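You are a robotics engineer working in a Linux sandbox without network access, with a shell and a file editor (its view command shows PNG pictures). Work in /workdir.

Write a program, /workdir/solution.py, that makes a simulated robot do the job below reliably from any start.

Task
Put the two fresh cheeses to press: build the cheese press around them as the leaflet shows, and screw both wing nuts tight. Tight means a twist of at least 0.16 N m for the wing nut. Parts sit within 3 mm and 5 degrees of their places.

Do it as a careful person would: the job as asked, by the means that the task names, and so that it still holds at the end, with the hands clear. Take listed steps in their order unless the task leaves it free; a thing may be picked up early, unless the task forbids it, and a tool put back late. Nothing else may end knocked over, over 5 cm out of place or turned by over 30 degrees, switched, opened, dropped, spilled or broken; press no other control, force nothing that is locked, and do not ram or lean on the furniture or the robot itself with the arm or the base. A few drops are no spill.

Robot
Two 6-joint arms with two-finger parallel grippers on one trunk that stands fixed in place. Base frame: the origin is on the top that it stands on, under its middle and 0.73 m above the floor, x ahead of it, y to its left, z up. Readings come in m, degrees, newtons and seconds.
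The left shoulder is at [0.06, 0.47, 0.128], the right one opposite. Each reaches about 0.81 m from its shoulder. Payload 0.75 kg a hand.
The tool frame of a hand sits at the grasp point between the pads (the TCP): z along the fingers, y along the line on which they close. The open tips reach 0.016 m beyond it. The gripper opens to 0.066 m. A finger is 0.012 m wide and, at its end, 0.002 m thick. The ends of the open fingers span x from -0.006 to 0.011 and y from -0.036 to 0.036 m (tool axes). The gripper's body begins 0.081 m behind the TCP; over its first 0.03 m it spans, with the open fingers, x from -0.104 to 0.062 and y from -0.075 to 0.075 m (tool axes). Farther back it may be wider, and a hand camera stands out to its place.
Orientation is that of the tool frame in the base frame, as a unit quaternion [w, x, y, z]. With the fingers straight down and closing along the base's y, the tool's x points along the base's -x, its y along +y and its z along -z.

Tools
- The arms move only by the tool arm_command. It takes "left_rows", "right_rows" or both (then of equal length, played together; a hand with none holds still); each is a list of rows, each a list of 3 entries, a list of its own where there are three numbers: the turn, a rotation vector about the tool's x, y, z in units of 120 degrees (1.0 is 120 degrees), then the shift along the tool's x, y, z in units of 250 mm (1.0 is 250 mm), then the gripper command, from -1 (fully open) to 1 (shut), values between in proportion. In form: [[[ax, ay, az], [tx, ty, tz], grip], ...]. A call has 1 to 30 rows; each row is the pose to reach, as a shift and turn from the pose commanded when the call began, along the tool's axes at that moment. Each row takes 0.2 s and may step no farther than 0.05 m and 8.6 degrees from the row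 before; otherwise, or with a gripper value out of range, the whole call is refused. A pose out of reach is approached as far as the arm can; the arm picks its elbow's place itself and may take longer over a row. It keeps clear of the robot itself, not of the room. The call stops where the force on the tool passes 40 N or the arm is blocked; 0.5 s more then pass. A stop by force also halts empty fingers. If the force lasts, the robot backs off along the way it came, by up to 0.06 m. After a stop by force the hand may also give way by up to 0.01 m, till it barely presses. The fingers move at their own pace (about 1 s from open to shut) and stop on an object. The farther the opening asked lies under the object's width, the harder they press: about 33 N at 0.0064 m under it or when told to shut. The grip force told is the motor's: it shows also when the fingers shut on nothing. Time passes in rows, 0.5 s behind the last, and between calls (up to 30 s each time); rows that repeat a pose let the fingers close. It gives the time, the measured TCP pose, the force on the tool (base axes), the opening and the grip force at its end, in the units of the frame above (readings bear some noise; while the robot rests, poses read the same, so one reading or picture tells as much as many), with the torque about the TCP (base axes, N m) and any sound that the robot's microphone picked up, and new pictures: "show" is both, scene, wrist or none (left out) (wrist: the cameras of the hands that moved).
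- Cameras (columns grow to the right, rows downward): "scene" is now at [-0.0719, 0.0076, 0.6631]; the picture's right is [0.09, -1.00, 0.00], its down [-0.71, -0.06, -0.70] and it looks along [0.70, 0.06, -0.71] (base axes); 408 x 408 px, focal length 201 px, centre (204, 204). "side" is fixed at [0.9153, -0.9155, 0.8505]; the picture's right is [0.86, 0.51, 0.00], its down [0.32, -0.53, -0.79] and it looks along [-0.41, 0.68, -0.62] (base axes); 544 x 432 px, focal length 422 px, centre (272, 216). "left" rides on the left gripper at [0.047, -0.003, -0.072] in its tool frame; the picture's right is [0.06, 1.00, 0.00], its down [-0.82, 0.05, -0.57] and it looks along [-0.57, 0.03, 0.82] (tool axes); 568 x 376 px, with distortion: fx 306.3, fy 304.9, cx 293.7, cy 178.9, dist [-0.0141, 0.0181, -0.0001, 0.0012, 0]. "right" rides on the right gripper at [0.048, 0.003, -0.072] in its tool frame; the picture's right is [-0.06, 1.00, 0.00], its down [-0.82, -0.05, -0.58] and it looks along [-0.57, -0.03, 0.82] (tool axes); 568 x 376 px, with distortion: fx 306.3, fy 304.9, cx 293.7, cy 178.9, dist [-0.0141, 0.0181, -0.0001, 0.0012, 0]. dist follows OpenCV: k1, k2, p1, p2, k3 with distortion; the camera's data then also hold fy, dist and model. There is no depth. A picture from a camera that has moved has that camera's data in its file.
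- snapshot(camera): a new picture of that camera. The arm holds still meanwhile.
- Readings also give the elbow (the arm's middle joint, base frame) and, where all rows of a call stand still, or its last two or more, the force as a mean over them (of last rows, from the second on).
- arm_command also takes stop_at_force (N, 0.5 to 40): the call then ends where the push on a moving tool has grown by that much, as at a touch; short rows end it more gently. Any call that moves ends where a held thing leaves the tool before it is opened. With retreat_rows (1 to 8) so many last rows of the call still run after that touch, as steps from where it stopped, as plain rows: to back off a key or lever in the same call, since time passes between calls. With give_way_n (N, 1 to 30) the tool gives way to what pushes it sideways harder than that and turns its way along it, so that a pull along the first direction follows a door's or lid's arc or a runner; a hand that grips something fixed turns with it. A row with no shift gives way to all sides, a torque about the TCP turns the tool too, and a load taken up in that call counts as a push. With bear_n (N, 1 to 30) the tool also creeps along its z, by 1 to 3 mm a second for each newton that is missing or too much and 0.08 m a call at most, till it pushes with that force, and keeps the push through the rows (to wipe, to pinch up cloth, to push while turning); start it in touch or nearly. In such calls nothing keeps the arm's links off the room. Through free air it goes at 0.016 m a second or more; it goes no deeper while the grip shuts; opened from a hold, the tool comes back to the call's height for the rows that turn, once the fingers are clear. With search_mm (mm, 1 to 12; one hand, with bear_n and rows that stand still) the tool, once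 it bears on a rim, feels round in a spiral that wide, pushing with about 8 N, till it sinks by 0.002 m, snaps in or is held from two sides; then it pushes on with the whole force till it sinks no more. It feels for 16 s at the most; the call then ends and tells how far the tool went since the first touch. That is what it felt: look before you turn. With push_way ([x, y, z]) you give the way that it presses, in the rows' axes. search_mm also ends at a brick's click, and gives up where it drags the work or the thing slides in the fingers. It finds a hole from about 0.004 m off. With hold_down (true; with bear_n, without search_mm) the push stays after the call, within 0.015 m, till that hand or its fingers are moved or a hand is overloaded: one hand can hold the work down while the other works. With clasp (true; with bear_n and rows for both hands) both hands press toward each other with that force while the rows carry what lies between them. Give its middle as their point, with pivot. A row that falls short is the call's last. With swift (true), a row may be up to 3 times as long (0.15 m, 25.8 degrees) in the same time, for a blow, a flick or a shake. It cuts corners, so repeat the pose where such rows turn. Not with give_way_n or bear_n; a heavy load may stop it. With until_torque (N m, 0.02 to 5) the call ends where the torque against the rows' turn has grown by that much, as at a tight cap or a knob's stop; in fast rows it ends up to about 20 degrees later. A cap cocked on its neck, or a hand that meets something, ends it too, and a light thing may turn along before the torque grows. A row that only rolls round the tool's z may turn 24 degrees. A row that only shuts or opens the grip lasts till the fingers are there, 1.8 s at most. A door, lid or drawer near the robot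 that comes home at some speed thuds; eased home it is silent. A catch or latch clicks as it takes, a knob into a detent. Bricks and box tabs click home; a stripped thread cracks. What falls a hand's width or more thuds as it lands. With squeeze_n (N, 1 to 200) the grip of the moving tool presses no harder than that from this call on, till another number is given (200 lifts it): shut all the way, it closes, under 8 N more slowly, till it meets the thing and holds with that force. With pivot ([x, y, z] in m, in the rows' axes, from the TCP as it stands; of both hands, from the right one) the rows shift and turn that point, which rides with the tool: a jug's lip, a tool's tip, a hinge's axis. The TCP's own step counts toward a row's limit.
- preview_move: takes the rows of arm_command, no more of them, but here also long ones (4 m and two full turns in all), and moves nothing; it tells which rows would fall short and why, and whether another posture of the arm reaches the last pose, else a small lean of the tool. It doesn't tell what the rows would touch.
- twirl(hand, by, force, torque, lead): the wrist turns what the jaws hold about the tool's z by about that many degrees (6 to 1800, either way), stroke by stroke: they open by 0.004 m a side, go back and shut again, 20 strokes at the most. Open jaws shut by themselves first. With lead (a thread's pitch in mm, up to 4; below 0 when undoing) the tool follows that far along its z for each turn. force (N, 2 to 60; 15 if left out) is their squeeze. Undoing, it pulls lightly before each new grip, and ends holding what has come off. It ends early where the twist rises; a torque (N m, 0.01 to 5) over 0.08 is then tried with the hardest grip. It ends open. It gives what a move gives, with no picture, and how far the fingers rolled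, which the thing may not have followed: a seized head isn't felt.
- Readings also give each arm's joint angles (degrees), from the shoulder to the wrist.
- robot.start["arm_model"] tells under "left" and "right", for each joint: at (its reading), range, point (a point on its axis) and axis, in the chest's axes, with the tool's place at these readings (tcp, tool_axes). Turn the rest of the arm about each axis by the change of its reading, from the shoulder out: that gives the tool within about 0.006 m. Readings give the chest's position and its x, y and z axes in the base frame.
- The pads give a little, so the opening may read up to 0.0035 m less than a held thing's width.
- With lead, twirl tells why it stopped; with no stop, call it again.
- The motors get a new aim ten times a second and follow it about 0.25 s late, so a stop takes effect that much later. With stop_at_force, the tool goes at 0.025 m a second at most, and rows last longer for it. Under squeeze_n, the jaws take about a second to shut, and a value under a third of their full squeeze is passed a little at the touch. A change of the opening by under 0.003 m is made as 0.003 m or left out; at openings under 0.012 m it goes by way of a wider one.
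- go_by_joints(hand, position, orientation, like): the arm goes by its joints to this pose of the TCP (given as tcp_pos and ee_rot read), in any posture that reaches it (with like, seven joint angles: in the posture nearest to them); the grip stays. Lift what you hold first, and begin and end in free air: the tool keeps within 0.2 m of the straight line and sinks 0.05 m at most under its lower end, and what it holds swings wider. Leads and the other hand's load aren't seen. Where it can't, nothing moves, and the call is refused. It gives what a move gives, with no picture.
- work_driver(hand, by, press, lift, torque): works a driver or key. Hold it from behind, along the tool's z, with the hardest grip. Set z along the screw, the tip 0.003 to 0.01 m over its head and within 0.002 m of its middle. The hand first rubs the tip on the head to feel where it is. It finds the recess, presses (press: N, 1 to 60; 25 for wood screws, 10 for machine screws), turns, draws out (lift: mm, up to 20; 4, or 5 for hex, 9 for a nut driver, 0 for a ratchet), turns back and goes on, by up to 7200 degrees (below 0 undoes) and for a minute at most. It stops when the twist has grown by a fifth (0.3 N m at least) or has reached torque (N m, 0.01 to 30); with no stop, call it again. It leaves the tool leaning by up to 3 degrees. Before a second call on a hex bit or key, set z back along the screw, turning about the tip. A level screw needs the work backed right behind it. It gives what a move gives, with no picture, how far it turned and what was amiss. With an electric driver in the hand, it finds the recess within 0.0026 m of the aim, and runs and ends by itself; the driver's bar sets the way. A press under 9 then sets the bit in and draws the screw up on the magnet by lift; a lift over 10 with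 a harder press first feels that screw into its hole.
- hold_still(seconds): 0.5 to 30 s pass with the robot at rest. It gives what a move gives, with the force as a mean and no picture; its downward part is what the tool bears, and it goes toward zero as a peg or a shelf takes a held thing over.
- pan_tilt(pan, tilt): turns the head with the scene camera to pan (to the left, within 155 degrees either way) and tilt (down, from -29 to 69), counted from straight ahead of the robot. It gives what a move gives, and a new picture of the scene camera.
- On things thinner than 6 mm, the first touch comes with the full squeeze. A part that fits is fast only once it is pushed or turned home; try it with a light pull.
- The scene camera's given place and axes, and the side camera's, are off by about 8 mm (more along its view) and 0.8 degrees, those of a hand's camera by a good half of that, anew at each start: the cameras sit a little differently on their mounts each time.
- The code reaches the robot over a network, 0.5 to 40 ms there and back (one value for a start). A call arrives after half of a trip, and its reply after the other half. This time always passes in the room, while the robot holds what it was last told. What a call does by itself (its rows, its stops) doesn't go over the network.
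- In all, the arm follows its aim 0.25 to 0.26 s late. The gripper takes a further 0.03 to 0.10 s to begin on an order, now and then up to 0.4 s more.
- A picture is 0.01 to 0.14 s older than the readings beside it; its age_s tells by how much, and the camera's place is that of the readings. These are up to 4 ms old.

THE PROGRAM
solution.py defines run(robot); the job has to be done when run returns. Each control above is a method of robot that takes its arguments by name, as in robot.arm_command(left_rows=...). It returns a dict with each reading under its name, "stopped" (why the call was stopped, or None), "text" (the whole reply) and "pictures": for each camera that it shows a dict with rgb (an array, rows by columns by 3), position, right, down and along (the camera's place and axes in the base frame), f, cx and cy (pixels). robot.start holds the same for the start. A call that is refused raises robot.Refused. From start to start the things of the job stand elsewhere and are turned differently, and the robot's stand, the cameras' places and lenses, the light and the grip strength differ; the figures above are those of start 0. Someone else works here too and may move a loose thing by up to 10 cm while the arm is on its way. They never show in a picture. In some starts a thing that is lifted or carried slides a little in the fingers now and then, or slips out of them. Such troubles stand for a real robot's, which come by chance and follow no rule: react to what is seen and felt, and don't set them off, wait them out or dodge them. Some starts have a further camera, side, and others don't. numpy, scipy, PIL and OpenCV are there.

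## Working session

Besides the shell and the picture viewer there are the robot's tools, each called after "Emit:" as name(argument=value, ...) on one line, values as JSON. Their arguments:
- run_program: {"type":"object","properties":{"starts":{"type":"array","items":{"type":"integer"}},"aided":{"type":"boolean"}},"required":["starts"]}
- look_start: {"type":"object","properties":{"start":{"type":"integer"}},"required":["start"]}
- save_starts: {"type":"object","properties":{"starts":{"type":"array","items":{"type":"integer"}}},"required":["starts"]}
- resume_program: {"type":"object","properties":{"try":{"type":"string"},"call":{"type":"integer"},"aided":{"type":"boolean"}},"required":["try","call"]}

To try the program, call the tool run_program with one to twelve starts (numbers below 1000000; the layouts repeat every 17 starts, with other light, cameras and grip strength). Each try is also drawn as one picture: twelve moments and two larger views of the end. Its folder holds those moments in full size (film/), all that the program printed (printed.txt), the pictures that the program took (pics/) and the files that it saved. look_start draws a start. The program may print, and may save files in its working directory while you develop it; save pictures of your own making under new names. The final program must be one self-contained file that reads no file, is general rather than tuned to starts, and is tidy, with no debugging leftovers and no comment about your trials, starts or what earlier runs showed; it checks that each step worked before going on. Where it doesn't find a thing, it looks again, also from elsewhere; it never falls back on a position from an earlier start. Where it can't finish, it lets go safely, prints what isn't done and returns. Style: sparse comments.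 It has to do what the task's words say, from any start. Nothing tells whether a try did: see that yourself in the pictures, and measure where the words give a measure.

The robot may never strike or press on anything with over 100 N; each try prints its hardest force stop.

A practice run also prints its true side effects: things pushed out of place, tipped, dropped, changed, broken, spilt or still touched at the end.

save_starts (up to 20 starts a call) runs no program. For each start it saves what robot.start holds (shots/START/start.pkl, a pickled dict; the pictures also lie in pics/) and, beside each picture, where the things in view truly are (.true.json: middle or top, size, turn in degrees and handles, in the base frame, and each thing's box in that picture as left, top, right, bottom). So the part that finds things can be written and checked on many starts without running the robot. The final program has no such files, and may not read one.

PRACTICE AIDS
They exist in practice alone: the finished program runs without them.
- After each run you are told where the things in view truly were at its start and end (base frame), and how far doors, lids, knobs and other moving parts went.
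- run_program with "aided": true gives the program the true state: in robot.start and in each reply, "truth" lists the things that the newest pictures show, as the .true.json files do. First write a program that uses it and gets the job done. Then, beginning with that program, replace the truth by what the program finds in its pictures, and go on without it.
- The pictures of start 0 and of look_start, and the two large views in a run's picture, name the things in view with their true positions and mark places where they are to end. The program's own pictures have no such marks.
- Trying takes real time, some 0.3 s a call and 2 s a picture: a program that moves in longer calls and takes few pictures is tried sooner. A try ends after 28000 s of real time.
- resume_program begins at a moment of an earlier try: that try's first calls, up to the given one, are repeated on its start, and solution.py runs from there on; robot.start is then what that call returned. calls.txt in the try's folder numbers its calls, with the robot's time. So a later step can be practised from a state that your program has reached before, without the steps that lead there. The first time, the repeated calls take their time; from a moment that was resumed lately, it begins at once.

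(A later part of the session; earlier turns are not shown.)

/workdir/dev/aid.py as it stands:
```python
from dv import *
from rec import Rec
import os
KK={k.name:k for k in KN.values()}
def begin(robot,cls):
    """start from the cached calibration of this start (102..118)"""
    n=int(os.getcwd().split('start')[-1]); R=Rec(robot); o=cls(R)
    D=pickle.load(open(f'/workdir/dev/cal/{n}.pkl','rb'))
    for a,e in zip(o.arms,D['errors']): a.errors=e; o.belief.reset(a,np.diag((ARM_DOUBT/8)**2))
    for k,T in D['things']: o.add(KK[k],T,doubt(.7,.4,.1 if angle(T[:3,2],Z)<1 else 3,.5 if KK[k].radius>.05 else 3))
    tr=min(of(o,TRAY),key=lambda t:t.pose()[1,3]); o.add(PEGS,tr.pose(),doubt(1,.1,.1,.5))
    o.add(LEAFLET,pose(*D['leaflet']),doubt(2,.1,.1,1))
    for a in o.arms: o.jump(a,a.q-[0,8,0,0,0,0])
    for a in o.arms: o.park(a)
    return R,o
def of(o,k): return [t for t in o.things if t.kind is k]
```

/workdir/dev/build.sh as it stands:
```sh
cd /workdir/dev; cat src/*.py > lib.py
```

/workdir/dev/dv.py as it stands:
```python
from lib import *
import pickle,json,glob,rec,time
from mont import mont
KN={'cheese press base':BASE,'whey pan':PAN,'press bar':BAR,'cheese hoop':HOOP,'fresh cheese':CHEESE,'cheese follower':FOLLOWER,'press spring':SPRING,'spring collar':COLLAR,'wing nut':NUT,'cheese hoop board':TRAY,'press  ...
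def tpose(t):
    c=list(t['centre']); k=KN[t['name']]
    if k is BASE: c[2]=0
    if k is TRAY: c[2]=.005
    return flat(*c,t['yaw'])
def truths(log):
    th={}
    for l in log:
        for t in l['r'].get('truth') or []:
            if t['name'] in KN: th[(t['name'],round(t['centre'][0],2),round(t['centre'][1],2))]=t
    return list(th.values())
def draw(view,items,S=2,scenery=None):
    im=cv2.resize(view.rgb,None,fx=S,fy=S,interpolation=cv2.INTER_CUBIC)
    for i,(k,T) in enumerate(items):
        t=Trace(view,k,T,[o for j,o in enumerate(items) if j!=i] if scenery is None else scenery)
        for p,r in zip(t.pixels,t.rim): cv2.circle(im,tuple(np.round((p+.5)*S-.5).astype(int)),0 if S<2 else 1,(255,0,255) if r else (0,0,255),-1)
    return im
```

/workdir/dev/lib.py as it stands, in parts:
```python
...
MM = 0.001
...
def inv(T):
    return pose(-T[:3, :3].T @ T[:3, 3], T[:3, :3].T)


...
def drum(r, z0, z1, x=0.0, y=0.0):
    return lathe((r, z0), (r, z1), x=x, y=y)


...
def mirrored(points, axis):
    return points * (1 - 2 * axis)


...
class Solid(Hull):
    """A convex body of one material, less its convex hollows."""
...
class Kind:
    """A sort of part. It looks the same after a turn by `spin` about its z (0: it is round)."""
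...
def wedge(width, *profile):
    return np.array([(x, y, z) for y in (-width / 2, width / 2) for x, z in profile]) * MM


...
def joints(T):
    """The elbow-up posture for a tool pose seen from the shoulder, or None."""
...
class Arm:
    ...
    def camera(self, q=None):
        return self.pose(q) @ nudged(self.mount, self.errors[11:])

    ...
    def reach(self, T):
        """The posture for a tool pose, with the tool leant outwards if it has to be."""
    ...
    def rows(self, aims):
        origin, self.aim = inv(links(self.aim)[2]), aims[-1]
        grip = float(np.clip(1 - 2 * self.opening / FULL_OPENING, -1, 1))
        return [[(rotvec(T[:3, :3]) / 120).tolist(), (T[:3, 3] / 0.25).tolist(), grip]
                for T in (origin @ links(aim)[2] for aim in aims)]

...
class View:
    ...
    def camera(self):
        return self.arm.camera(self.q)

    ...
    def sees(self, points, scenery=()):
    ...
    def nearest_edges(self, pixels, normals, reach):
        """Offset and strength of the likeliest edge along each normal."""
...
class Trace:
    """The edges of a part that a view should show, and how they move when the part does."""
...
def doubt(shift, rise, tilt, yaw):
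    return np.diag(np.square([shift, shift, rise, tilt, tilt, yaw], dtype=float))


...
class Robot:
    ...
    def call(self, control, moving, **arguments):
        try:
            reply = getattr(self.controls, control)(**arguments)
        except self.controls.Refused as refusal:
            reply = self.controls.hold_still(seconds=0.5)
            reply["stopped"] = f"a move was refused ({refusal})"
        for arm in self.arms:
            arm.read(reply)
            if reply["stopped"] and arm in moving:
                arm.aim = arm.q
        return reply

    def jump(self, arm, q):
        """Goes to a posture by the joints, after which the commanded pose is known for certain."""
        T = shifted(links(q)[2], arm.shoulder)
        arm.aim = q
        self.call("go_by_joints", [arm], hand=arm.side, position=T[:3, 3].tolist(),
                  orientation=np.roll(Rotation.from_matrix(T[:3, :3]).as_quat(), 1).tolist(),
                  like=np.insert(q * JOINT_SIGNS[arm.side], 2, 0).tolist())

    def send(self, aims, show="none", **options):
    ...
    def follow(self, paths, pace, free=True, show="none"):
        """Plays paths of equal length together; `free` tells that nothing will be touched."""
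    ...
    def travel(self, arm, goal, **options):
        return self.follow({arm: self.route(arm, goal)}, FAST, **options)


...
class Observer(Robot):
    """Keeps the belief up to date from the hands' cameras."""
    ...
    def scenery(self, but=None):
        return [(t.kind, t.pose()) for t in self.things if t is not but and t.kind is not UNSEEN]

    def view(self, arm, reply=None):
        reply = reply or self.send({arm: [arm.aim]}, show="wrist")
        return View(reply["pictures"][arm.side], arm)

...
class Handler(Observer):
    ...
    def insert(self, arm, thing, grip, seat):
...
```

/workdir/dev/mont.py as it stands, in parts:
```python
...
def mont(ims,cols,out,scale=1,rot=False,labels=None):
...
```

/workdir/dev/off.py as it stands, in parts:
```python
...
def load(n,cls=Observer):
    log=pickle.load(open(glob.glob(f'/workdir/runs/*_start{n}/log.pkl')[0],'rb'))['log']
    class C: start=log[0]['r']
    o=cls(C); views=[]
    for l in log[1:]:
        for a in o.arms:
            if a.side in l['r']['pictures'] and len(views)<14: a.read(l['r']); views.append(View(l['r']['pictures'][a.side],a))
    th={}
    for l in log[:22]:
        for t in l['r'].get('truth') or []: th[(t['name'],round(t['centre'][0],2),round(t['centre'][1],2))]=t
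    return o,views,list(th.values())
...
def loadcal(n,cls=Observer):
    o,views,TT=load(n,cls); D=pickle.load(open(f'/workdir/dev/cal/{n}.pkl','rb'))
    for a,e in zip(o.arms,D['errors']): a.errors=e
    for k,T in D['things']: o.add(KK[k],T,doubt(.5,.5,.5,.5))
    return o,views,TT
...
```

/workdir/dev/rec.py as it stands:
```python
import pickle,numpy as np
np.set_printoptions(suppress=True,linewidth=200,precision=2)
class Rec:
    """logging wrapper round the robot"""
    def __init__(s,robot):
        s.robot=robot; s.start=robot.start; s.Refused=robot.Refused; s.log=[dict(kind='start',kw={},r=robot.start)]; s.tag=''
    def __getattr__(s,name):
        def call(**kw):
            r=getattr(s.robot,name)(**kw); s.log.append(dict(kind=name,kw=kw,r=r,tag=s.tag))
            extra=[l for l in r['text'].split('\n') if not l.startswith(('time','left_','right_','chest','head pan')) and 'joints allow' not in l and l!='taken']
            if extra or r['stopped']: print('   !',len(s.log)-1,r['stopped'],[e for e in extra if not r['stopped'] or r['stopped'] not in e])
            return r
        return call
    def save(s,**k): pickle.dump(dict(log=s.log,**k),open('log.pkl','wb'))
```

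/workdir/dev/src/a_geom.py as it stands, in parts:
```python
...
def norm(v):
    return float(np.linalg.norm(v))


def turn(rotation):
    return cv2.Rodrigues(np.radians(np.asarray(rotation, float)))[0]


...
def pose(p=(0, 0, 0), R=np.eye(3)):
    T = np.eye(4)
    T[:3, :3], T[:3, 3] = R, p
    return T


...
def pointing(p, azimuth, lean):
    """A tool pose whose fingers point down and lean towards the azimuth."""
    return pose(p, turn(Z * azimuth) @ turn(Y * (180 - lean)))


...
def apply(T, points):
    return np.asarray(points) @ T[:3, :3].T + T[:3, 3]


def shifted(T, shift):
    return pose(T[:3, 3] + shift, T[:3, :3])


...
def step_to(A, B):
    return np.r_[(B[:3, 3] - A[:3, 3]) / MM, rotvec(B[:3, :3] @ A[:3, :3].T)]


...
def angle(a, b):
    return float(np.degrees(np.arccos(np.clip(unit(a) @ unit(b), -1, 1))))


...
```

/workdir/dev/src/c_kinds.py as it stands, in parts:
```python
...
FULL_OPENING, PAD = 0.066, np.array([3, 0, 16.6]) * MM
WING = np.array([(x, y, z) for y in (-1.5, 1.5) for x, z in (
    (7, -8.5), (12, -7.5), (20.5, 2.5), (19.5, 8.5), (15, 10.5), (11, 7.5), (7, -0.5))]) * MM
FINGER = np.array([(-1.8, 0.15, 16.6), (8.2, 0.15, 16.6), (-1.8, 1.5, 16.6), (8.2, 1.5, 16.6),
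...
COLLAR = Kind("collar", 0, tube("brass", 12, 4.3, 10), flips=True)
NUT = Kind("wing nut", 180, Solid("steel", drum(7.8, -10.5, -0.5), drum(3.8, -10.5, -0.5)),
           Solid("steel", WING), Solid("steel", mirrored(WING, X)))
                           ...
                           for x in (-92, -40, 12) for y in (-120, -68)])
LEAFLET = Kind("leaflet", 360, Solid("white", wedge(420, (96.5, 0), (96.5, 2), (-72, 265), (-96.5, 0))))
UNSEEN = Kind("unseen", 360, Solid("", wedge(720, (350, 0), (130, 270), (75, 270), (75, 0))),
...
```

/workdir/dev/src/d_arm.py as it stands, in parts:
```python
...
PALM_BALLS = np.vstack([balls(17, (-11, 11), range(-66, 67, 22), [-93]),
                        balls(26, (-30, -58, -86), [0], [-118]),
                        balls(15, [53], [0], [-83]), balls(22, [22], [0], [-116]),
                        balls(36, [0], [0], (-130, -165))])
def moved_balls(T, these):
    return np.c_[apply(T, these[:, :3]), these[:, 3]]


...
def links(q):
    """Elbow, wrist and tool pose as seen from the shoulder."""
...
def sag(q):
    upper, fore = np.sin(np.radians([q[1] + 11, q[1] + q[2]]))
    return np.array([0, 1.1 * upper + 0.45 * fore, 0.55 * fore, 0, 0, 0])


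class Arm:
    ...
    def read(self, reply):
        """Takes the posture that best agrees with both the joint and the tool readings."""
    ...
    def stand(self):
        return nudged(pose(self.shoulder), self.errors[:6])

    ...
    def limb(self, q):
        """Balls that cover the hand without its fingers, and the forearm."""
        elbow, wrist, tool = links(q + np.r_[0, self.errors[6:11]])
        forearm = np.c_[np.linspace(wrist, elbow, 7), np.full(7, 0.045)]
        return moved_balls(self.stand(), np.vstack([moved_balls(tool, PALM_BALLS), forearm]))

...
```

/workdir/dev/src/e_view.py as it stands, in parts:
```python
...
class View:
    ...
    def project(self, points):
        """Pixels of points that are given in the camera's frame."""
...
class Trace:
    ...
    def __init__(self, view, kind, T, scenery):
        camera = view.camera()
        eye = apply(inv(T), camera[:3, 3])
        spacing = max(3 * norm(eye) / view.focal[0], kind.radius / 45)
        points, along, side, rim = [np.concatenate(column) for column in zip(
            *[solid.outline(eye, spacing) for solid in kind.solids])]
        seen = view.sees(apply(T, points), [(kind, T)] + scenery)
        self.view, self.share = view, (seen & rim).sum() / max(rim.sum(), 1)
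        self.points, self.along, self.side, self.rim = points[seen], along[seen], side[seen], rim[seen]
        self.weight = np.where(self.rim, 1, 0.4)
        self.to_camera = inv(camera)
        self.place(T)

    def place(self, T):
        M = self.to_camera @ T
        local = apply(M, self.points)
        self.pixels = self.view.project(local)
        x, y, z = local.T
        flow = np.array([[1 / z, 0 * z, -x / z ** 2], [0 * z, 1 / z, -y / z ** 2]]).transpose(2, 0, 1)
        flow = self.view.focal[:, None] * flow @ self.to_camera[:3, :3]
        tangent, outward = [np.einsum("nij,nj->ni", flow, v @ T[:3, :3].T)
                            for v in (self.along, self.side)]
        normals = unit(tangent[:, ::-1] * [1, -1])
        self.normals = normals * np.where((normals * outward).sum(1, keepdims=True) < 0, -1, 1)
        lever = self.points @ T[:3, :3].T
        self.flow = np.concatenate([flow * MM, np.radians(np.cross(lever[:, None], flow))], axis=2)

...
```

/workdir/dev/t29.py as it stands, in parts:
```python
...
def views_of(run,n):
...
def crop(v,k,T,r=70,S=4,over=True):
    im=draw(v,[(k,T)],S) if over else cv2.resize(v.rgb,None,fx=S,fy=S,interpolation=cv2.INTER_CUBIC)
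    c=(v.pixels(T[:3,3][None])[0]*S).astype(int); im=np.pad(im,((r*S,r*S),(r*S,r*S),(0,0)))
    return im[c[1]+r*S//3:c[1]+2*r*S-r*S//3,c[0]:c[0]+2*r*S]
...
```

View /workdir/dev/m.png

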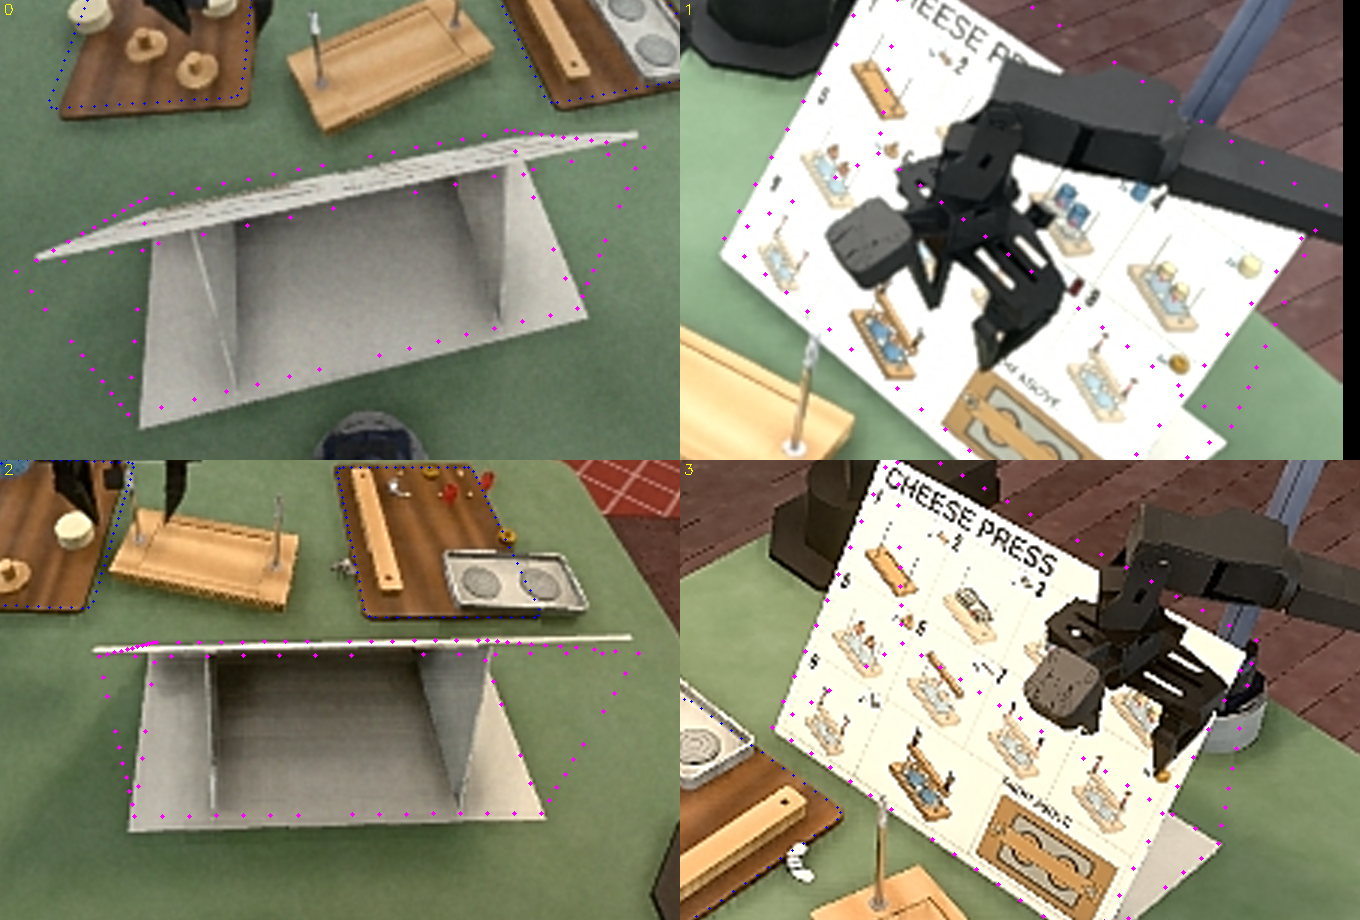

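```bash
cd /workdir/dev; export OMP_NUM_THREADS=1 OPENBLAS_NUM_THREADS=1; cat > t33.py <<'E'
from t29 import *
from scipy.optimize import minimize
def merit(k,data):
    s=w=0
    for v,T,sc in data:
        t=Trace(v,k,T,sc)
        if len(t.points)<10: continue
        off,st=v.nearest_edges(t.pixels,t.normals,2); s+=(t.weight*np.clip((st-2.5)/8,0,1))@np.exp(-off**2); w+=t.weight.sum()
    return s/w
sets=[loadcal(n) for n in (106,111,104,110,116)]
for xt in (-72,-62,-54,-46,-38,-30):
    k=Kind('l',360,Solid('white',wedge(420,(96.5,0),(96.5,2),(xt,265),(xt-3,265),(xt-3,0))))
    print(xt,[round(float(Fit(V,k,pose(*pickle.load(open(f'cal/{n}.pkl','rb'))['leaflet']),doubt(2,.1,.1,1),o.scenery()).merit),2) for n,(o,V,_) in zip((106,111,104,110,116),sets)])
# nut
data=[]
for n in (106,104):
    o,V,TH=views_of('018',n); T0=min([T for k,T in TH if k is NUT],key=lambda T:angle(T[:3,2],Z))
    data.append([V[:2],T0,[]])
    data.append([V[3:4],V[3].arm.pose(V[3].q)@inv(pointing((0,0,.005),90,0)@pose(Z*.005-PAD)),[]])
for o,V,_ in sets:
    for t in o.things:
        if t.kind is NUT and angle(t.pose()[:3,2],Z)>60: data.append([V,t.pose(),o.scenery(t)])
def mk(p):
    W=np.array([(x,y,z) for y in (-p[0],p[0]) for x,z in ((7,p[1]),(p[2],p[3]),(p[4],p[5]),(20,p[6]),(p[7],p[8]),(p[9],10.5),(p[10],p[11]),(7,p[12]))])*MM
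    return Kind('n',180,Solid('steel',drum(p[13],-10.5,p[14]),drum(p[15],-10.5,p[14])),Solid('steel',W),Solid('steel',mirrored(W,X)))
p=np.array([1.75,-8.5,12,-7,19.5,2,6,18.5,9,15.5,12,8.5,-.5,7.8,-.5,4.1])
for it in range(4):
    k=mk(p); F=[Fit(V,k,T,doubt(1,1,2,2),sc) for V,T,sc in data]
    for d,f in zip(data,F): d[1]=f.pose
    D=[(v,T,sc) for V,T,sc in data for v in V if v.sees(T[:3,3][None])[0] and norm(v.camera()[:3,3]-T[:3,3])<.36]
    D=[(v,T,[]) for v,T,sc in D]; best=merit(k,D); print(it,len(D),best,np.array([f.merit for f in F]),p,flush=True)
    for i in range(len(p)):
        for s in (1,-1):
            while True:
                q=p.copy(); q[i]+=s*(.15 if i in(0,13,15) else .5); m=merit(mk(q),D)
                if m>best+2e-4: best,p=m,q
                else: break
print(best,p); k=mk(p)
ims=[crop(v,k,T,r=60 if norm(v.camera()[:3,3]-T[:3,3])<.2 else 30,S=3 if norm(v.camera()[:3,3]-T[:3,3])<.2 else 6) for v,T,_ in sorted(D,key=lambda d:norm(d[0].camera()[:3,3]-d[1][:3,3]))[2:14]]
mont(ims,4,'m.png')
E
python3 t33.py
```

```text
-72 [0.0, 0.66, 0.76, 0.74, 0.72]
-62 [0.0, 0.68, 0.76, 0.77, 0.72]
-54 [0.0, 0.68, 0.76, 0.71, 0.7]
-46 [0.0, 0.69, 0.75, 0.71, 0.71]
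-38 [0.0, 0.65, 0.78, 0.74, 0.71]
-30 [0.0, 0.64, 0.78, 0.75, 0.7]
0 11 0.5264928386242863 [0.61 0.59 0.57 0.5  0.   0.54 0.51 0.6  0.61 0.64 0.59 0.57] [ 1.75 -8.5  12.   -7.   19.5   2.    6.   18.5   9.   15.5  12.    8.5  -0.5   7.8  -0.5   4.1 ]
1 11 0.6610435462039428 [0.66 0.67 0.64 0.67 0.   0.53 0.55 0.6  0.63 0.64 0.6  0.57] [ 2.05 -7.5  12.   -7.   19.5   2.    6.   18.5   9.   15.5  10.5   8.5  -0.5   7.95  0.    4.25]
2 11 0.6758272101416982 [0.68 0.68 0.65 0.69 0.   0.53 0.55 0.6  0.62 0.64 0.6  0.57] [ 2.05 -8.   12.   -7.   19.5   2.    6.   18.    9.   15.   10.5   8.5   0.    7.95  0.    4.25]
3 11 0.6765097222122934 [0.68 0.68 0.65 0.69 0.   0.53 0.55 0.6  0.61 0.64 0.6  0.57] [ 2.05 -8.   12.   -7.   19.5   2.    6.   18.    9.   15.   10.5   8.5   0.    7.95  0.    4.25]
0.6892918673629778 [ 1.9  -8.   12.5  -7.   20.    2.    6.   18.    9.   15.   10.5   8.5   0.    7.95  0.    4.25]
```

View /workdir/dev/m.png

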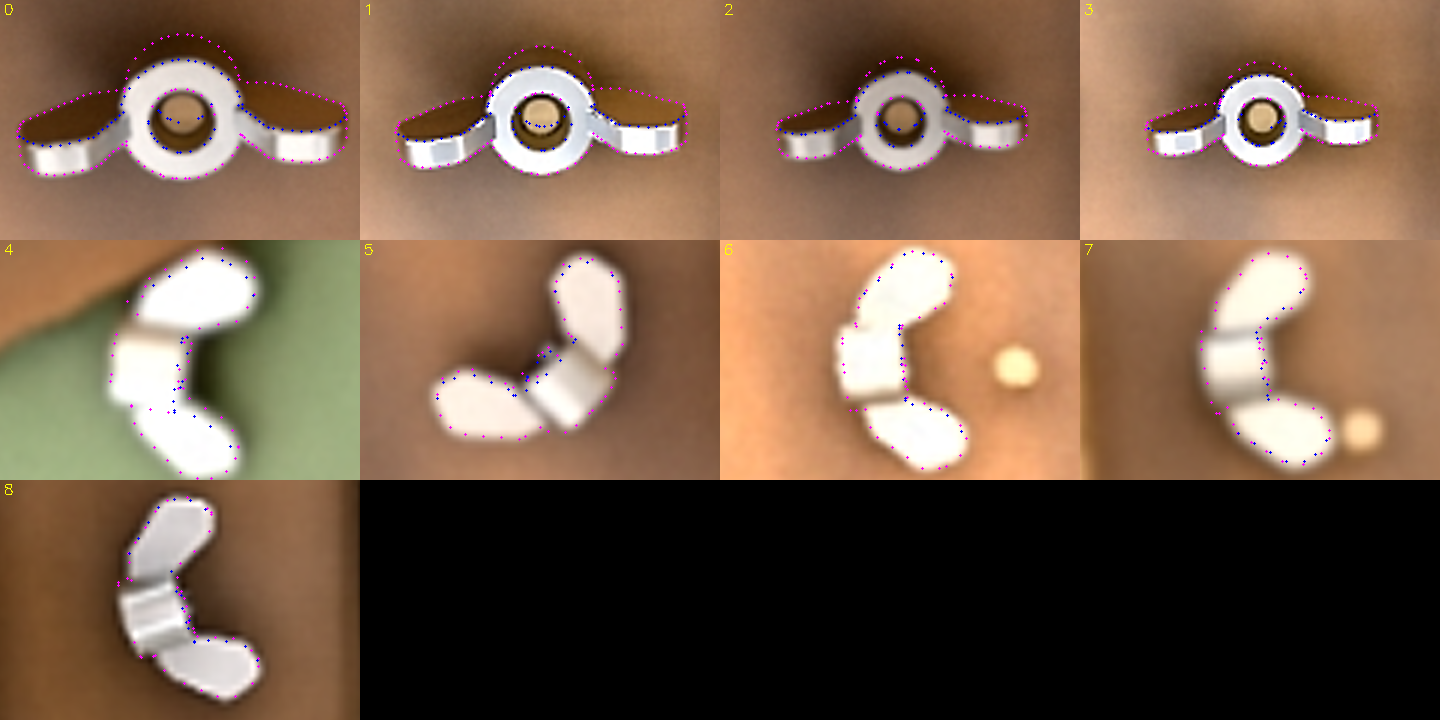

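```bash
cd /workdir/dev; sed -i "s#runs/\*_start{n}#runs/01[456]_start{n}#" off.py; python3 - <<'E'
p='src/c_kinds.py'; s=open(p).read()
s=s.replace("""for y in (-1.5, 1.5) for x, z in (
    (7, -8.5), (12, -7.5), (20.5, 2.5), (19.5, 8.5), (15, 10.5), (11, 7.5), (7, -0.5))]""","""for y in (-1.95, 1.95) for x, z in (
    (7, -8), (12.5, -7), (20, 2), (20, 6), (18, 9), (15, 10.5), (10.5, 8.5), (7, 0))]""")
s=s.replace("drum(7.8, -10.5, -0.5), drum(3.8, -10.5, -0.5)","drum(8, -10.5, 0), drum(4.25, -10.5, 0)")
s=s.replace("(96.5, 2), (-72, 265), (-96.5, 0)","(96.5, 3), (-53, 265), (-57, 265), (-96.5, 0)")
open(p,'w').write(s)
p='src/d_arm.py'; s=open(p).read()
s=s.replace('''cover the hand without its fingers, and the forearm."""''','''cover the arm and the hand without its fingers."""''')
s=s.replace('''        forearm = np.c_[np.linspace(wrist, elbow, 7), np.full(7, 0.045)]
        return moved_balls(self.stand(), np.vstack([moved_balls(tool, PALM_BALLS), forearm]))''','''        centres = np.vstack([np.linspace(wrist, elbow, 8), np.outer([0.85, 0.7], elbow)])
        these = np.c_[centres, np.array([42, 40, 45, 55, 58, 58, 58, 62, 70, 70]) * MM]
        return moved_balls(self.stand(), np.vstack([moved_balls(tool, PALM_BALLS), these]))''')
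open(p,'w').write(s)
p='src/e_view.py'; s=open(p).read()
s=s.replace('''        lever = self.points @ T[:3, :3].T
        self.flow = np.concatenate([flow * MM, np.radians(np.cross(lever[:, None], flow))], axis=2)''','''        turning = np.radians(np.cross((self.points @ T[:3, :3].T)[:, None], flow))
        if not kind.spin:
            turning -= (turning @ T[:3, 2])[..., None] * T[:3, 2]
        self.flow = np.concatenate([flow * MM, turning], axis=2)''')
s=s.replace('''        self.to_camera = inv(camera)
        self.place(T)

    def place(self, T):
        M = self.to_camera @ T
        local = apply(M, self.points)
        self.pixels = self.view.project(local)''','''        local = apply(inv(camera) @ T, self.points)
        self.pixels = view.project(local)''').replace("self.view.focal[:, None] * flow @ self.to_camera[:3, :3]","view.focal[:, None] * flow @ camera[:3, :3].T")
open(p,'w').write(s)
E
bash build.sh; python3 - <<'E'
import sys; sys.path.insert(0,'/workdir/dev')
from off import *
S=np.load('/workdir/runs/022_start106/sweep.npy')
a=0; A=S[:,a,:6]; Q=S[:,a,6:12]
print('aim',A[0])
for i in range(62,100): print(i,Q[i]-A[i]-sag(Q[i]),'  dcart',step_to(links(Q[i-1])[2],links(Q[i])[2])-step_to(links(A[i-1])[2],links(A[i])[2]))
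E
```

```text
aim [25.41 42.84 51.54 -1.05 82.86 -4.88]
62 [ 0.31  0.54 -0.13 -0.05 -0.01  0.39]   dcart [ 0.22 -0.61  1.16  0.   -0.07 -0.06]
63 [ 0.28  0.45 -0.   -0.08 -0.18  0.36]   dcart [ 0.3  -0.32  0.18  0.02 -0.13  0.01]
64 [ 0.23  0.34  0.   -0.04  0.14  0.31]   dcart [-0.85 -0.76  1.08 -0.05  0.2  -0.01]
65 [ 0.19  0.28 -0.23 -0.08  0.22  0.26]   dcart [ 0.8  -0.3   1.77  0.04 -0.2  -0.  ]
66 [ 0.16  0.18 -0.09 -0.08 -0.04  0.23]   dcart [ 0.47 -0.08  0.37  0.09 -0.2   0.01]
67 [ 0.11  0.09 -0.14 -0.06 -0.14  0.18]   dcart [ 0.69 -0.11  1.13  0.11 -0.21 -0.  ]
68 [ 0.06 -0.01  0.55 -0.09 -0.53  0.1 ]   dcart [-0.94 -1.09 -2.64 -0.12  0.17  0.04]
69 [ 0.03 -0.08  0.61 -0.05 -0.53  0.06]   dcart [-0.11 -0.22  0.43  0.04 -0.    0.01]
70 [-0.02 -0.16  0.52 -0.04 -0.42  0.03]   dcart [ 0.17 -0.41  1.18  0.03 -0.04 -0.02]
71 [-0.04 -0.25  0.43 -0.01 -0.43 -0.01]   dcart [ 0.43  0.05  1.4   0.11 -0.16  0.01]
72 [-0.1  -0.33  0.77 -0.05 -0.79 -0.06]   dcart [ 0.25 -0.67 -0.93  0.   -0.12 -0.  ]
73 [-0.12 -0.45  0.13 -0.1   0.22 -0.1 ]   dcart [-0.64 -0.78  4.41 -0.16  0.21 -0.01]
74 [-0.16 -0.5   0.29 -0.01 -0.42 -0.14]   dcart [ 1.45  0.62 -0.23  0.3  -0.44  0.01]
75 [-0.22 -0.59  0.21 -0.05 -0.28 -0.19]   dcart [ 0.21 -0.68  1.25 -0.02 -0.05 -0.01]
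76 [-0.25 -0.68  0.21 -0.09 -0.44 -0.22]   dcart [ 0.73 -0.14  0.92  0.07 -0.24  0.01]
77 [-0.28 -0.64  0.18 -0.01  0.12 -0.22]   dcart [-1.7  -0.79 -0.23 -0.16  0.54 -0.05]
78 [-0.3  -0.68  0.08 -0.05 -0.07 -0.25]   dcart [ 1.09  0.12  0.85  0.09 -0.3   0.02]
79 [-0.34 -0.75  0.36 -0.1  -0.43 -0.33]   dcart [ 0.42 -0.46 -0.71  0.02 -0.16  0.05]
80 [-0.39 -0.82  0.54  0.04  0.04 -0.34]   dcart [-2.1  -0.92 -0.31 -0.11  0.58 -0.06]
81 [-0.41 -0.87  0.43 -0.01 -0.14 -0.37]   dcart [ 1.15  0.11  1.11  0.1  -0.33  0.02]
82 [-0.41 -0.95  0.58 -0.03 -0.56 -0.33]   dcart [ 0.82  0.36  0.02  0.13 -0.32 -0.03]
83 [-0.44 -1.06  0.9  -0.01 -0.39 -0.37]   dcart [-1.49 -0.99 -0.6  -0.14  0.34  0.  ]
84 [-0.46 -1.11  0.85  0.   -0.55 -0.36]   dcart [ 0.78  0.2   0.76  0.13 -0.23 -0.03]
85 [-0.44 -1.16  0.81 -0.06 -0.71 -0.32]   dcart [ 0.66  0.27  0.66  0.05 -0.24 -0.02]
86 [-0.46 -0.98  0.77  0.01 -0.53 -0.35]   dcart [-0.62 -0.17 -1.46 -0.06  0.31  0.01]
87 [-0.47 -1.04  0.74  0.01 -0.75 -0.33]   dcart [ 0.89  0.25  0.64  0.12 -0.27 -0.04]
88 [-0.49 -0.93  0.6   0.03 -0.11 -0.3 ]   dcart [-1.58 -0.83 -0.26 -0.24  0.56 -0.05]
89 [-0.37 -0.98  0.53 -0.01 -0.17 -0.22]   dcart [ 0.03  1.13  0.84  0.04 -0.18  0.04]
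90 [-0.37 -0.89  0.38 -0.03 -0.15 -0.07]   dcart [ 0.45  0.12 -0.14  0.   -0.05 -0.15]
91 [-0.22 -0.93  0.34 -0.08 -0.3   0.02]   dcart [ 0.1   1.45  0.65  0.06 -0.23  0.07]
92 [-0.27 -0.85  0.25 -0.01  0.06 -0.02]   dcart [-0.77 -0.67 -0.32 -0.1   0.34 -0.03]
93 [-0.3  -0.81  0.22 -0.05 -0.08 -0.06]   dcart [ 0.71 -0.14 -0.17  0.03 -0.14  0.01]
94 [-0.35 -0.83  0.11  0.   -0.25 -0.1 ]   dcart [ 1.04  0.24  0.7   0.18 -0.24 -0.  ]
95 [-0.38 -0.68  0.08 -0.04  0.02 -0.14]   dcart [-0.72 -0.86 -1.28 -0.21  0.34  0.01]
96 [-0.24 -0.61 -0.02 -0.04  0.21 -0.16]   dcart [-0.9   1.11 -0.07 -0.07  0.14  0.17]
97 [-0.27 -0.69 -0.09 -0.08  0.17 -0.2 ]   dcart [ 0.66 -0.17  1.1   0.05 -0.19  0.01]
98 [-0.26 -0.67 -0.27 -0.13  0.2  -0.16]   dcart [ 0.57  0.19  0.72  0.   -0.14 -0.02]
99 [-0.15 -0.72 -0.11 -0.16 -0.12 -0.08]   dcart [ 0.08  1.01 -0.3   0.07 -0.21  0.03]
```

```bash
cd /workdir; cat > solution.py <<'E'
import sys; sys.path.insert(0,'/workdir/dev')
from aid import *
def run(robot):
    R,o=begin(robot,Builder); rng=np.random.default_rng(0); out={}
    old=Arm.aims
    try:
        for r in (.575,.55,.48):
            P={a:pointing((.06+r*np.cos(np.radians(25)),s*(.47+r*np.sin(np.radians(25))),.07),s*25,0) for a,s in ((o.right,-1),(o.left,1))}
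            for a in o.arms: o.travel(a,a.reach(P[a]))
            for k in range(8):
                for v,(rep,rest) in enumerate(((1,1),(5,1),(1,0),(5,0),(1,5))):
                    def aims(s,path,_):
                        A=old(s,path,1); return A[:-2]+[A[-2]]*rep+[A[-1]]*rest
                    d=rng.normal(size=3)*[.3,.3,.3]*MM
                    Arm.aims=old
                    o.follow({a:[a.reach(shifted(P[a],Z*.007+d))] for a in o.arms},SLOW)
                    Arm.aims=aims
                    o.follow({a:[a.reach(shifted(P[a],d))] for a in o.arms},2,free=False)
                    for a in o.arms:
                        e=step_to(shifted(P[a],d),a.pose())[:3]@turn(Z*a.q[0]); out.setdefault((r,round(a.reach(P[a])[2],-1),rep,rest,a.side),[]).append(e)
            Arm.aims=old
        for k,e in out.items(): print(k,np.mean(e,0),np.std(e,0))
    finally:
        R.save()
E
```

```text
(no output)
```

Emit:
run_program(starts=[106], aided=true)

```text
start 106: the program ran to its end; ended at 531 s after 250 calls; force stops 0; side effects: none; picture: runs/023_start106/film.png
truly, at the start (base frame, m): cheese press base middle [0.431, -0.056, 0.08], turned 114.0 degrees; whey pan middle [0.451, -0.408, 0.019], turned -173.0 degrees; press bar middle [0.49, -0.277, 0.019], turned -173.0 degrees; cheese hoop middle [0.641, 0.12, 0.032], turned -159.0 degrees; fresh cheese middle [0.548, 0.187, 0.025], turned -144.0 degrees; cheese follower middle [0.427, 0.2, 0.028], turned 90.0 degrees; press spring middle [0.63, -0.431, 0.025], turned 97.0 degrees; spring collar middle [0.624, -0.381, 0.015], turned 97.0 degrees; cheese hoop middle [0.681, 0.357, 0.03], turned 114.0 degrees; fresh cheese middle [0.533, 0.365, 0.025], turned -134.0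 degrees; cheese follower middle [0.474, 0.276, 0.028], turned 154.0 degrees; press spring middle [0.53, -0.496, 0.009], turned 10.0 degrees; spring collar middle [0.572, -0.388, 0.015], turned 97.0 degrees; wing nut middle [0.592, -0.482, 0.008], turned 58.0 degrees; wing nut middle [0.566, -0.336, 0.021], turned 97.0 degrees; leaflet middle [0.183, 0.002, 0.133], turned 97.0 degrees
truly, at the end (base frame, m): cheese press base middle [0.431, -0.056, 0.08], turned 114.0 degrees; whey pan middle [0.451, -0.408, 0.019], turned -173.0 degrees; press bar middle [0.49, -0.277, 0.019], turned -173.0 degrees; cheese hoop middle [0.641, 0.12, 0.032], turned -159.0 degrees; fresh cheese middle [0.548, 0.187, 0.025], turned -144.0 degrees; cheese follower middle [0.427, 0.2, 0.028], turned 90.0 degrees; press spring middle [0.63, -0.431, 0.025], turned 97.0 degrees; spring collar middle [0.624, -0.381, 0.015], turned 97.0 degrees; cheese hoop middle [0.681, 0.357, 0.03], turned 114.0 degrees; fresh cheese middle [0.533, 0.365, 0.025], turned -134.0 degrees; cheese follower middle [0.474, 0.276, 0.028], turned 154.0 degrees; press spring middle [0.53, -0.496, 0.009], turned 10.0 degrees; spring collar middle [0.572, -0.388, 0.015], turned 97.0 degrees; wing nut middle [0.592, -0.482, 0.008], turned 58.0 degrees; wing nut middle [0.566, -0.336, 0.021], turned 97.0 degrees; press bar board middle [0.5, -0.356, 0.009], turned 97.0 degrees
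(0.575, np.float64(40.0), 1, 1, 'left') [ 0.08  0.11 -1.03] [0.73 0.28 1.8 ]
(0.575, np.float64(40.0), 1, 1, 'right') [ 0.11  0.23 -1.87] [0.75 0.59 2.66]
(0.575, np.float64(40.0), 5, 1, 'left') [ 0.   -0.1  -1.06] [0.76 0.41 1.66]
(0.575, np.float64(40.0), 5, 1, 'right') [-0.45 -0.03 -1.12] [1.23 0.3  2.3 ]
(0.575, np.float64(40.0), 1, 0, 'left') [-0.11 -0.1  -1.3 ] [0.58 0.3  0.7 ]
(0.575, np.float64(40.0), 1, 0, 'right') [-0.23  0.16 -2.  ] [1.1  0.31 2.63]
(0.575, np.float64(40.0), 5, 0, 'left') [-0.5  -0.   -0.96] [0.47 0.39 1.49]
(0.575, np.float64(40.0), 5, 0, 'right') [-0.5  -0.17 -1.52] [0.97 0.22 2.87]
(0.575, np.float64(40.0), 1, 5, 'left') [ 0.27  0.15 -0.69] [0.31 0.34 2.12]
(0.575, np.float64(40.0), 1, 5, 'right') [-0.9   0.32 -0.61] [0.62 0.36 3.21]
(0.55, np.float64(50.0), 1, 1, 'left') [-0.59  0.09  0.65] [0.92 0.45 1.33]
(0.55, np.float64(50.0), 1, 1, 'right') [-0.28  0.06  1.05] [0.45 0.22 0.79]
(0.55, np.float64(50.0), 5, 1, 'left') [-0.9   0.07  0.29] [0.58 0.71 1.14]
(0.55, np.float64(50.0), 5, 1, 'right') [0.1  0.26 1.03] [0.94 0.22 1.57]
(0.55, np.float64(50.0), 1, 0, 'left') [-0.3  -0.08 -0.52] [0.81 0.41 1.  ]
(0.55, np.float64(50.0), 1, 0, 'right') [-0.27  0.15 -0.09] [0.71 0.17 1.63]
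(0.55, np.float64(50.0), 5, 0, 'left') [-0.18 -0.09 -0.68] [0.88 0.36 1.86]
(0.55, np.float64(50.0), 5, 0, 'right') [-0.68 -0.12  0.07] [0.41 0.28 1.2 ]
(0.55, np.float64(50.0), 1, 5, 'left') [-0.52 -0.39  0.65] [0.95 0.42 1.78]
(0.55, np.float64(50.0), 1, 5, 'right') [-0.33  0.44  0.44] [1.05 0.6  1.83]
(0.48, np.float64(80.0), 1, 1, 'left') [-1.03  0.09 -2.16] [0.64 0.37 0.89]
(0.48, np.float64(80.0), 1, 1, 'right') [0.69 0.01 0.5 ] [0.59 0.56 0.58]
(0.48, np.float64(80.0), 5, 1, 'left') [-1.61  0.14 -2.24] [0.62 0.29 0.63]
(0.48, np.float64(80.0), 5, 1, 'right') [0.46 0.05 0.39] [0.32 0.45 0.94]
(0.48, np.float64(80.0), 1, 0, 'left') [-0.69 -0.04 -2.01] [0.24 0.26 0.69]
(0.48, np.float64(80.0), 1, 0, 'right') [ 0.49 -0.06  0.31] [0.65 0.21 0.48]
(0.48, np.float64(80.0), 5, 0, 'left') [-1.04 -0.09 -2.42] [0.39 0.22 1.16]
(0.48, np.float64(80.0), 5, 0, 'right') [ 0.68 -0.39  0.31] [0.44 0.33 1.19]
(0.48, np.float64(80.0), 1, 5, 'left') [-1.04  0.2  -1.32] [0.86 0.26 0.42]
(0.48, np.float64(80.0), 1, 5, 'right') [0.76 0.11 0.73] [0.83 0.25 0.66]
```

```bash
cd /workdir/dev; cat > t34.py <<'E'
from off import *
log=pickle.load(open('/workdir/runs/023_start106/log.pkl','rb'))['log']
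class C: start=log[0]['r']
o=Observer(C); rows={a:[] for a in o.arms}; aim={}
for l in log[1:]:
    for a in o.arms:
        a.read(l['r'])
        if l['kind']=='go_by_joints' and l['kw']['hand']==a.side:
            aim[a]=pose(np.array(l['kw']['position'])-a.shoulder,Rotation.from_quat(np.roll(l['kw']['orientation'],-1)).as_matrix())
        R=l['kw'].get(a.side+'_rows')
        if R:
            Ts=[aim[a]@pose(np.array(r[1])*.25,turn(np.array(r[0])*120)) for r in R]; aim[a]=Ts[-1]
            qs=[joints(T) for T in Ts]
            if len(l['kw'])>=3 and 'left_rows' in l['kw'] and 'right_rows' in l['kw']: rows[a].append((len(R),qs,a.q.copy(),l['r']['time']))
for a in o.arms[:1]:
    for lo in (20,180):
        for i,(n,qs,q,t) in list(enumerate(rows[a]))[lo:lo+22]:
            e=qs[n//2+0] if 0 else qs[-1]
            edge=max(qs,key=lambda x:x[1]) if i%2 else min(qs,key=lambda x:x[1])
            print(i,n,'%.1f'%(t-rows[a][i-1][3]),'dq',(q-rows[a][i-1][2])[[1,2,4]],'q-edge',(q-edge-sag(q))[[1,2,4]],'q-last',(q-e-sag(q))[[1,2,4]])
E
python3 t34.py
```

```text
20 5 1.8 dq [-0.08 -2.5   2.2 ] q-edge [-0.29 -1.43  1.69] q-last [-0.31 -0.39  0.29]
21 10 2.5 dq [ 0.05  1.48 -1.48] q-edge [-0.16 -0.49  0.27] q-last [-0.16 -0.49  0.27]
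22 5 2.0 dq [ 0.55 -1.49  1.44] q-edge [0.06 0.02 0.04] q-last [0.06 0.02 0.04]
23 13 3.1 dq [-0.54  2.03 -1.48] q-edge [-0.68  1.64 -1.32] q-last [-0.33  0.48  0.  ]
24 5 1.5 dq [ 0.01 -0.63  0.68] q-edge [-0.19  0.29  0.34] q-last [-0.26  1.1  -0.63]
25 8 2.2 dq [-0.02  1.02 -0.89] q-edge [-0.2   1.14 -0.82] q-last [-0.19  0.21 -0.06]
26 5 1.5 dq [ 0.39 -2.74  2.15] q-edge [-0.12 -0.12  0.35] q-last [-0.12 -0.12  0.35]
27 14 3.3 dq [ 0.01  2.13 -1.86] q-edge [-0.16  1.77 -1.72] q-last [ 0.76 -0.    0.03]
28 5 1.6 dq [-0.12 -2.12  1.48] q-edge [-0.3  -1.11  1.09] q-last [-0.32 -0.04 -0.02]
29 13 3.1 dq [ 0.04  1.72 -1.29] q-edge [-0.16  0.08  0.13] q-last [-0.16  0.08  0.13]
30 5 1.5 dq [-0.02 -1.71  1.29] q-edge [-0.14 -0.27  0.03] q-last [-0.14 -0.27  0.03]
31 9 2.6 dq [-0.12  2.32 -1.66] q-edge [-0.28  1.87 -1.52] q-last [-0.14  0.45 -0.19]
32 6 1.7 dq [ 0.64 -3.21  2.35] q-edge [ 0.41 -2.36  2.03] q-last [ 0.13 -0.79  0.57]
33 13 3.1 dq [-0.07  2.26 -2.17] q-edge [-0.17  1.73 -1.89] q-last [ 0.23 -0.17 -0.09]
34 5 1.6 dq [-0.22 -1.07  1.15] q-edge [ 1.08 -0.15 -0.03] q-last [ 0.35 -0.54  0.02]
35 7 1.9 dq [-0.32  2.   -1.47] q-edge [-0.32  1.42 -1.22] q-last [ 0.98 -0.49  0.03]
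36 5 1.7 dq [-0.11 -0.31  0.68] q-edge [ 0.76  1.5  -0.83] q-last [-0.02  1.12 -0.78]
37 11 2.8 dq [-0.07  0.4  -0.21] q-edge [-0.1   0.38 -0.12] q-last [ 0.8  -0.35  0.46]
38 5 1.6 dq [ 0.57 -1.89  1.01] q-edge [ 0.48 -1.04  0.71] q-last [ 0.34 -0.09 -0.09]
39 11 2.7 dq [-0.01  1.63 -1.54] q-edge [ 0.04  1.07 -1.31] q-last [ 0.48 -0.01 -0.21]
40 6 2.0 dq [-0.18 -1.64  1.57] q-edge [ 1.08  0.16 -0.15] q-last [ 0.32 -0.22 -0.09]
41 7 1.9 dq [-0.13  1.62 -1.2 ] q-edge [-0.04  1.02 -0.98] q-last [ 0.34 -0.17  0.13]
180 5 1.5 dq [-0.3  -1.22  1.28] q-edge [ 0.92  0.29 -0.12] q-last [ 0.09 -0.12  0.02]
181 8 2.2 dq [ 0.52  1.04 -1.29] q-edge [-0.64 -0.17 -0.03] q-last [ 0.18  0.24 -0.16]
182 5 1.5 dq [-1.04 -0.53  1.09] q-edge [ 0.67  0.38 -0.17] q-last [-0.15 -0.03 -0.04]
183 13 3.1 dq [ 0.81  0.89 -1.  ] q-edge [-0.62 -0.22  0.2 ] q-last [0.2  0.2  0.06]
184 5 1.6 dq [-0.36 -0.8   0.64] q-edge [ 1.    0.58 -0.53] q-last [ 0.18  0.16 -0.39]
185 7 1.9 dq [ 0.48  0.44 -0.7 ] q-edge [-0.59 -0.45  0.12] q-last [-0.59 -0.45  0.12]
186 5 1.5 dq [-0.41 -0.98  1.13] q-edge [ 0.99  0.27 -0.25] q-last [ 0.17 -0.14 -0.11]
187 11 2.8 dq [ 0.49  1.08 -1.35] q-edge [-0.59 -0.15 -0.21] q-last [-0.59 -0.15 -0.21]
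188 5 1.5 dq [-0.68 -0.63  1.31] q-edge [ 0.88  0.46 -0.1 ] q-last [0.05 0.04 0.05]
189 12 2.9 dq [ 0.66  0.5  -1.22] q-edge [-0.55 -0.53  0.08] q-last [ 0.28 -0.11 -0.06]
190 5 1.7 dq [-0.8  -0.34  0.93] q-edge [ 0.77  0.7  -0.47] q-last [-0.05  0.28 -0.33]
191 8 2.3 dq [ 0.49  0.74 -1.06] q-edge [-0.83 -0.04 -0.16] q-last [-0.01  0.38 -0.3 ]
192 5 1.5 dq [-0.64 -0.35  0.91] q-edge [ 0.61  1.13 -0.65] q-last [-0.21  0.71 -0.5 ]
193 12 3.2 dq [ 0.9  -0.12 -0.27] q-edge [-0.6   0.37  0.45] q-last [ 0.22 -0.05  0.3 ]
194 5 1.6 dq [-0.65 -0.92  0.91] q-edge [ 0.9   0.11 -0.11] q-last [ 0.08 -0.32  0.04]
195 8 2.1 dq [ 0.8   0.99 -1.14] q-edge [-0.37 -0.46  0.17] q-last [-0.37 -0.46  0.17]
196 5 1.6 dq [-0.64 -1.22  1.22] q-edge [ 1.02 -0.15  0.03] q-last [ 0.2  -0.57  0.17]
197 12 2.9 dq [ 0.19  1.62 -1.51] q-edge [-0.84 -0.08 -0.06] q-last [-0.84 -0.08 -0.06]
198 5 1.5 dq [-0.37 -1.49  1.53] q-edge [0.87 0.01 0.01] q-last [ 0.05 -0.41  0.15]
199 13 3.2 dq [ 0.53  1.06 -1.48] q-edge [-0.68 -0.47 -0.06] q-last [ 0.14 -0.06 -0.2 ]
200 5 1.5 dq [-0.31 -1.05  1.45] q-edge [ 0.98  0.13 -0.06] q-last [ 0.16 -0.28  0.09]
201 8 2.1 dq [ 0.5   0.97 -1.34] q-edge [-0.58 -0.42  0.01] q-last [ 0.24 -0.   -0.13]
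```

```bash
cd /workdir; cat > solution.py <<'E'
import sys; sys.path.insert(0,'/workdir/dev')
from aid import *
def run(robot):
    R,o=begin(robot,Builder); a=o.right; r=.555
    try:
        P=pointing((.06+r*np.cos(np.radians(25)),-(.47+r*np.sin(np.radians(25))),.07),-25,0)
        o.travel(a,a.reach(P)); q0=a.q.copy(); A=a.aim.copy()
        def rep(tag,f,n=12):
            Q=[]
            for k in range(n): f(k); Q.append(a.q-q0)
            Q=np.array(Q); print(tag); [print('   q',j+1,Q[:,j]) for j in (1,2,4)]
        rep('zero',lambda k:o.send({a:[A]}))
        rep('hold',lambda k:o.call('hold_still',[],seconds=.5),5)
        rep('tiny roll',lambda k:o.send({a:[A+[0,0,0,0,0,.02*(k%2)]]}))
        rep('roll',lambda k:o.send({a:[A+[0,0,0,0,0,3*(k%2)]]}))
        rep('jump',lambda k:o.jump(a,A+[0,0,0,0,0,3*(k%2)]))
        rep('jump updown',lambda k:o.jump(a,A+np.array([0,-1.5,-1.5,0,1.5,0])*(k%2)),16)
        rep('rows updown',lambda k:o.send({a:[A+np.array([0,-1.5,-1.5,0,1.5,0])*(k%2)]*2}),16)
    finally:
        R.save()
E
```

```text
(no output)
```

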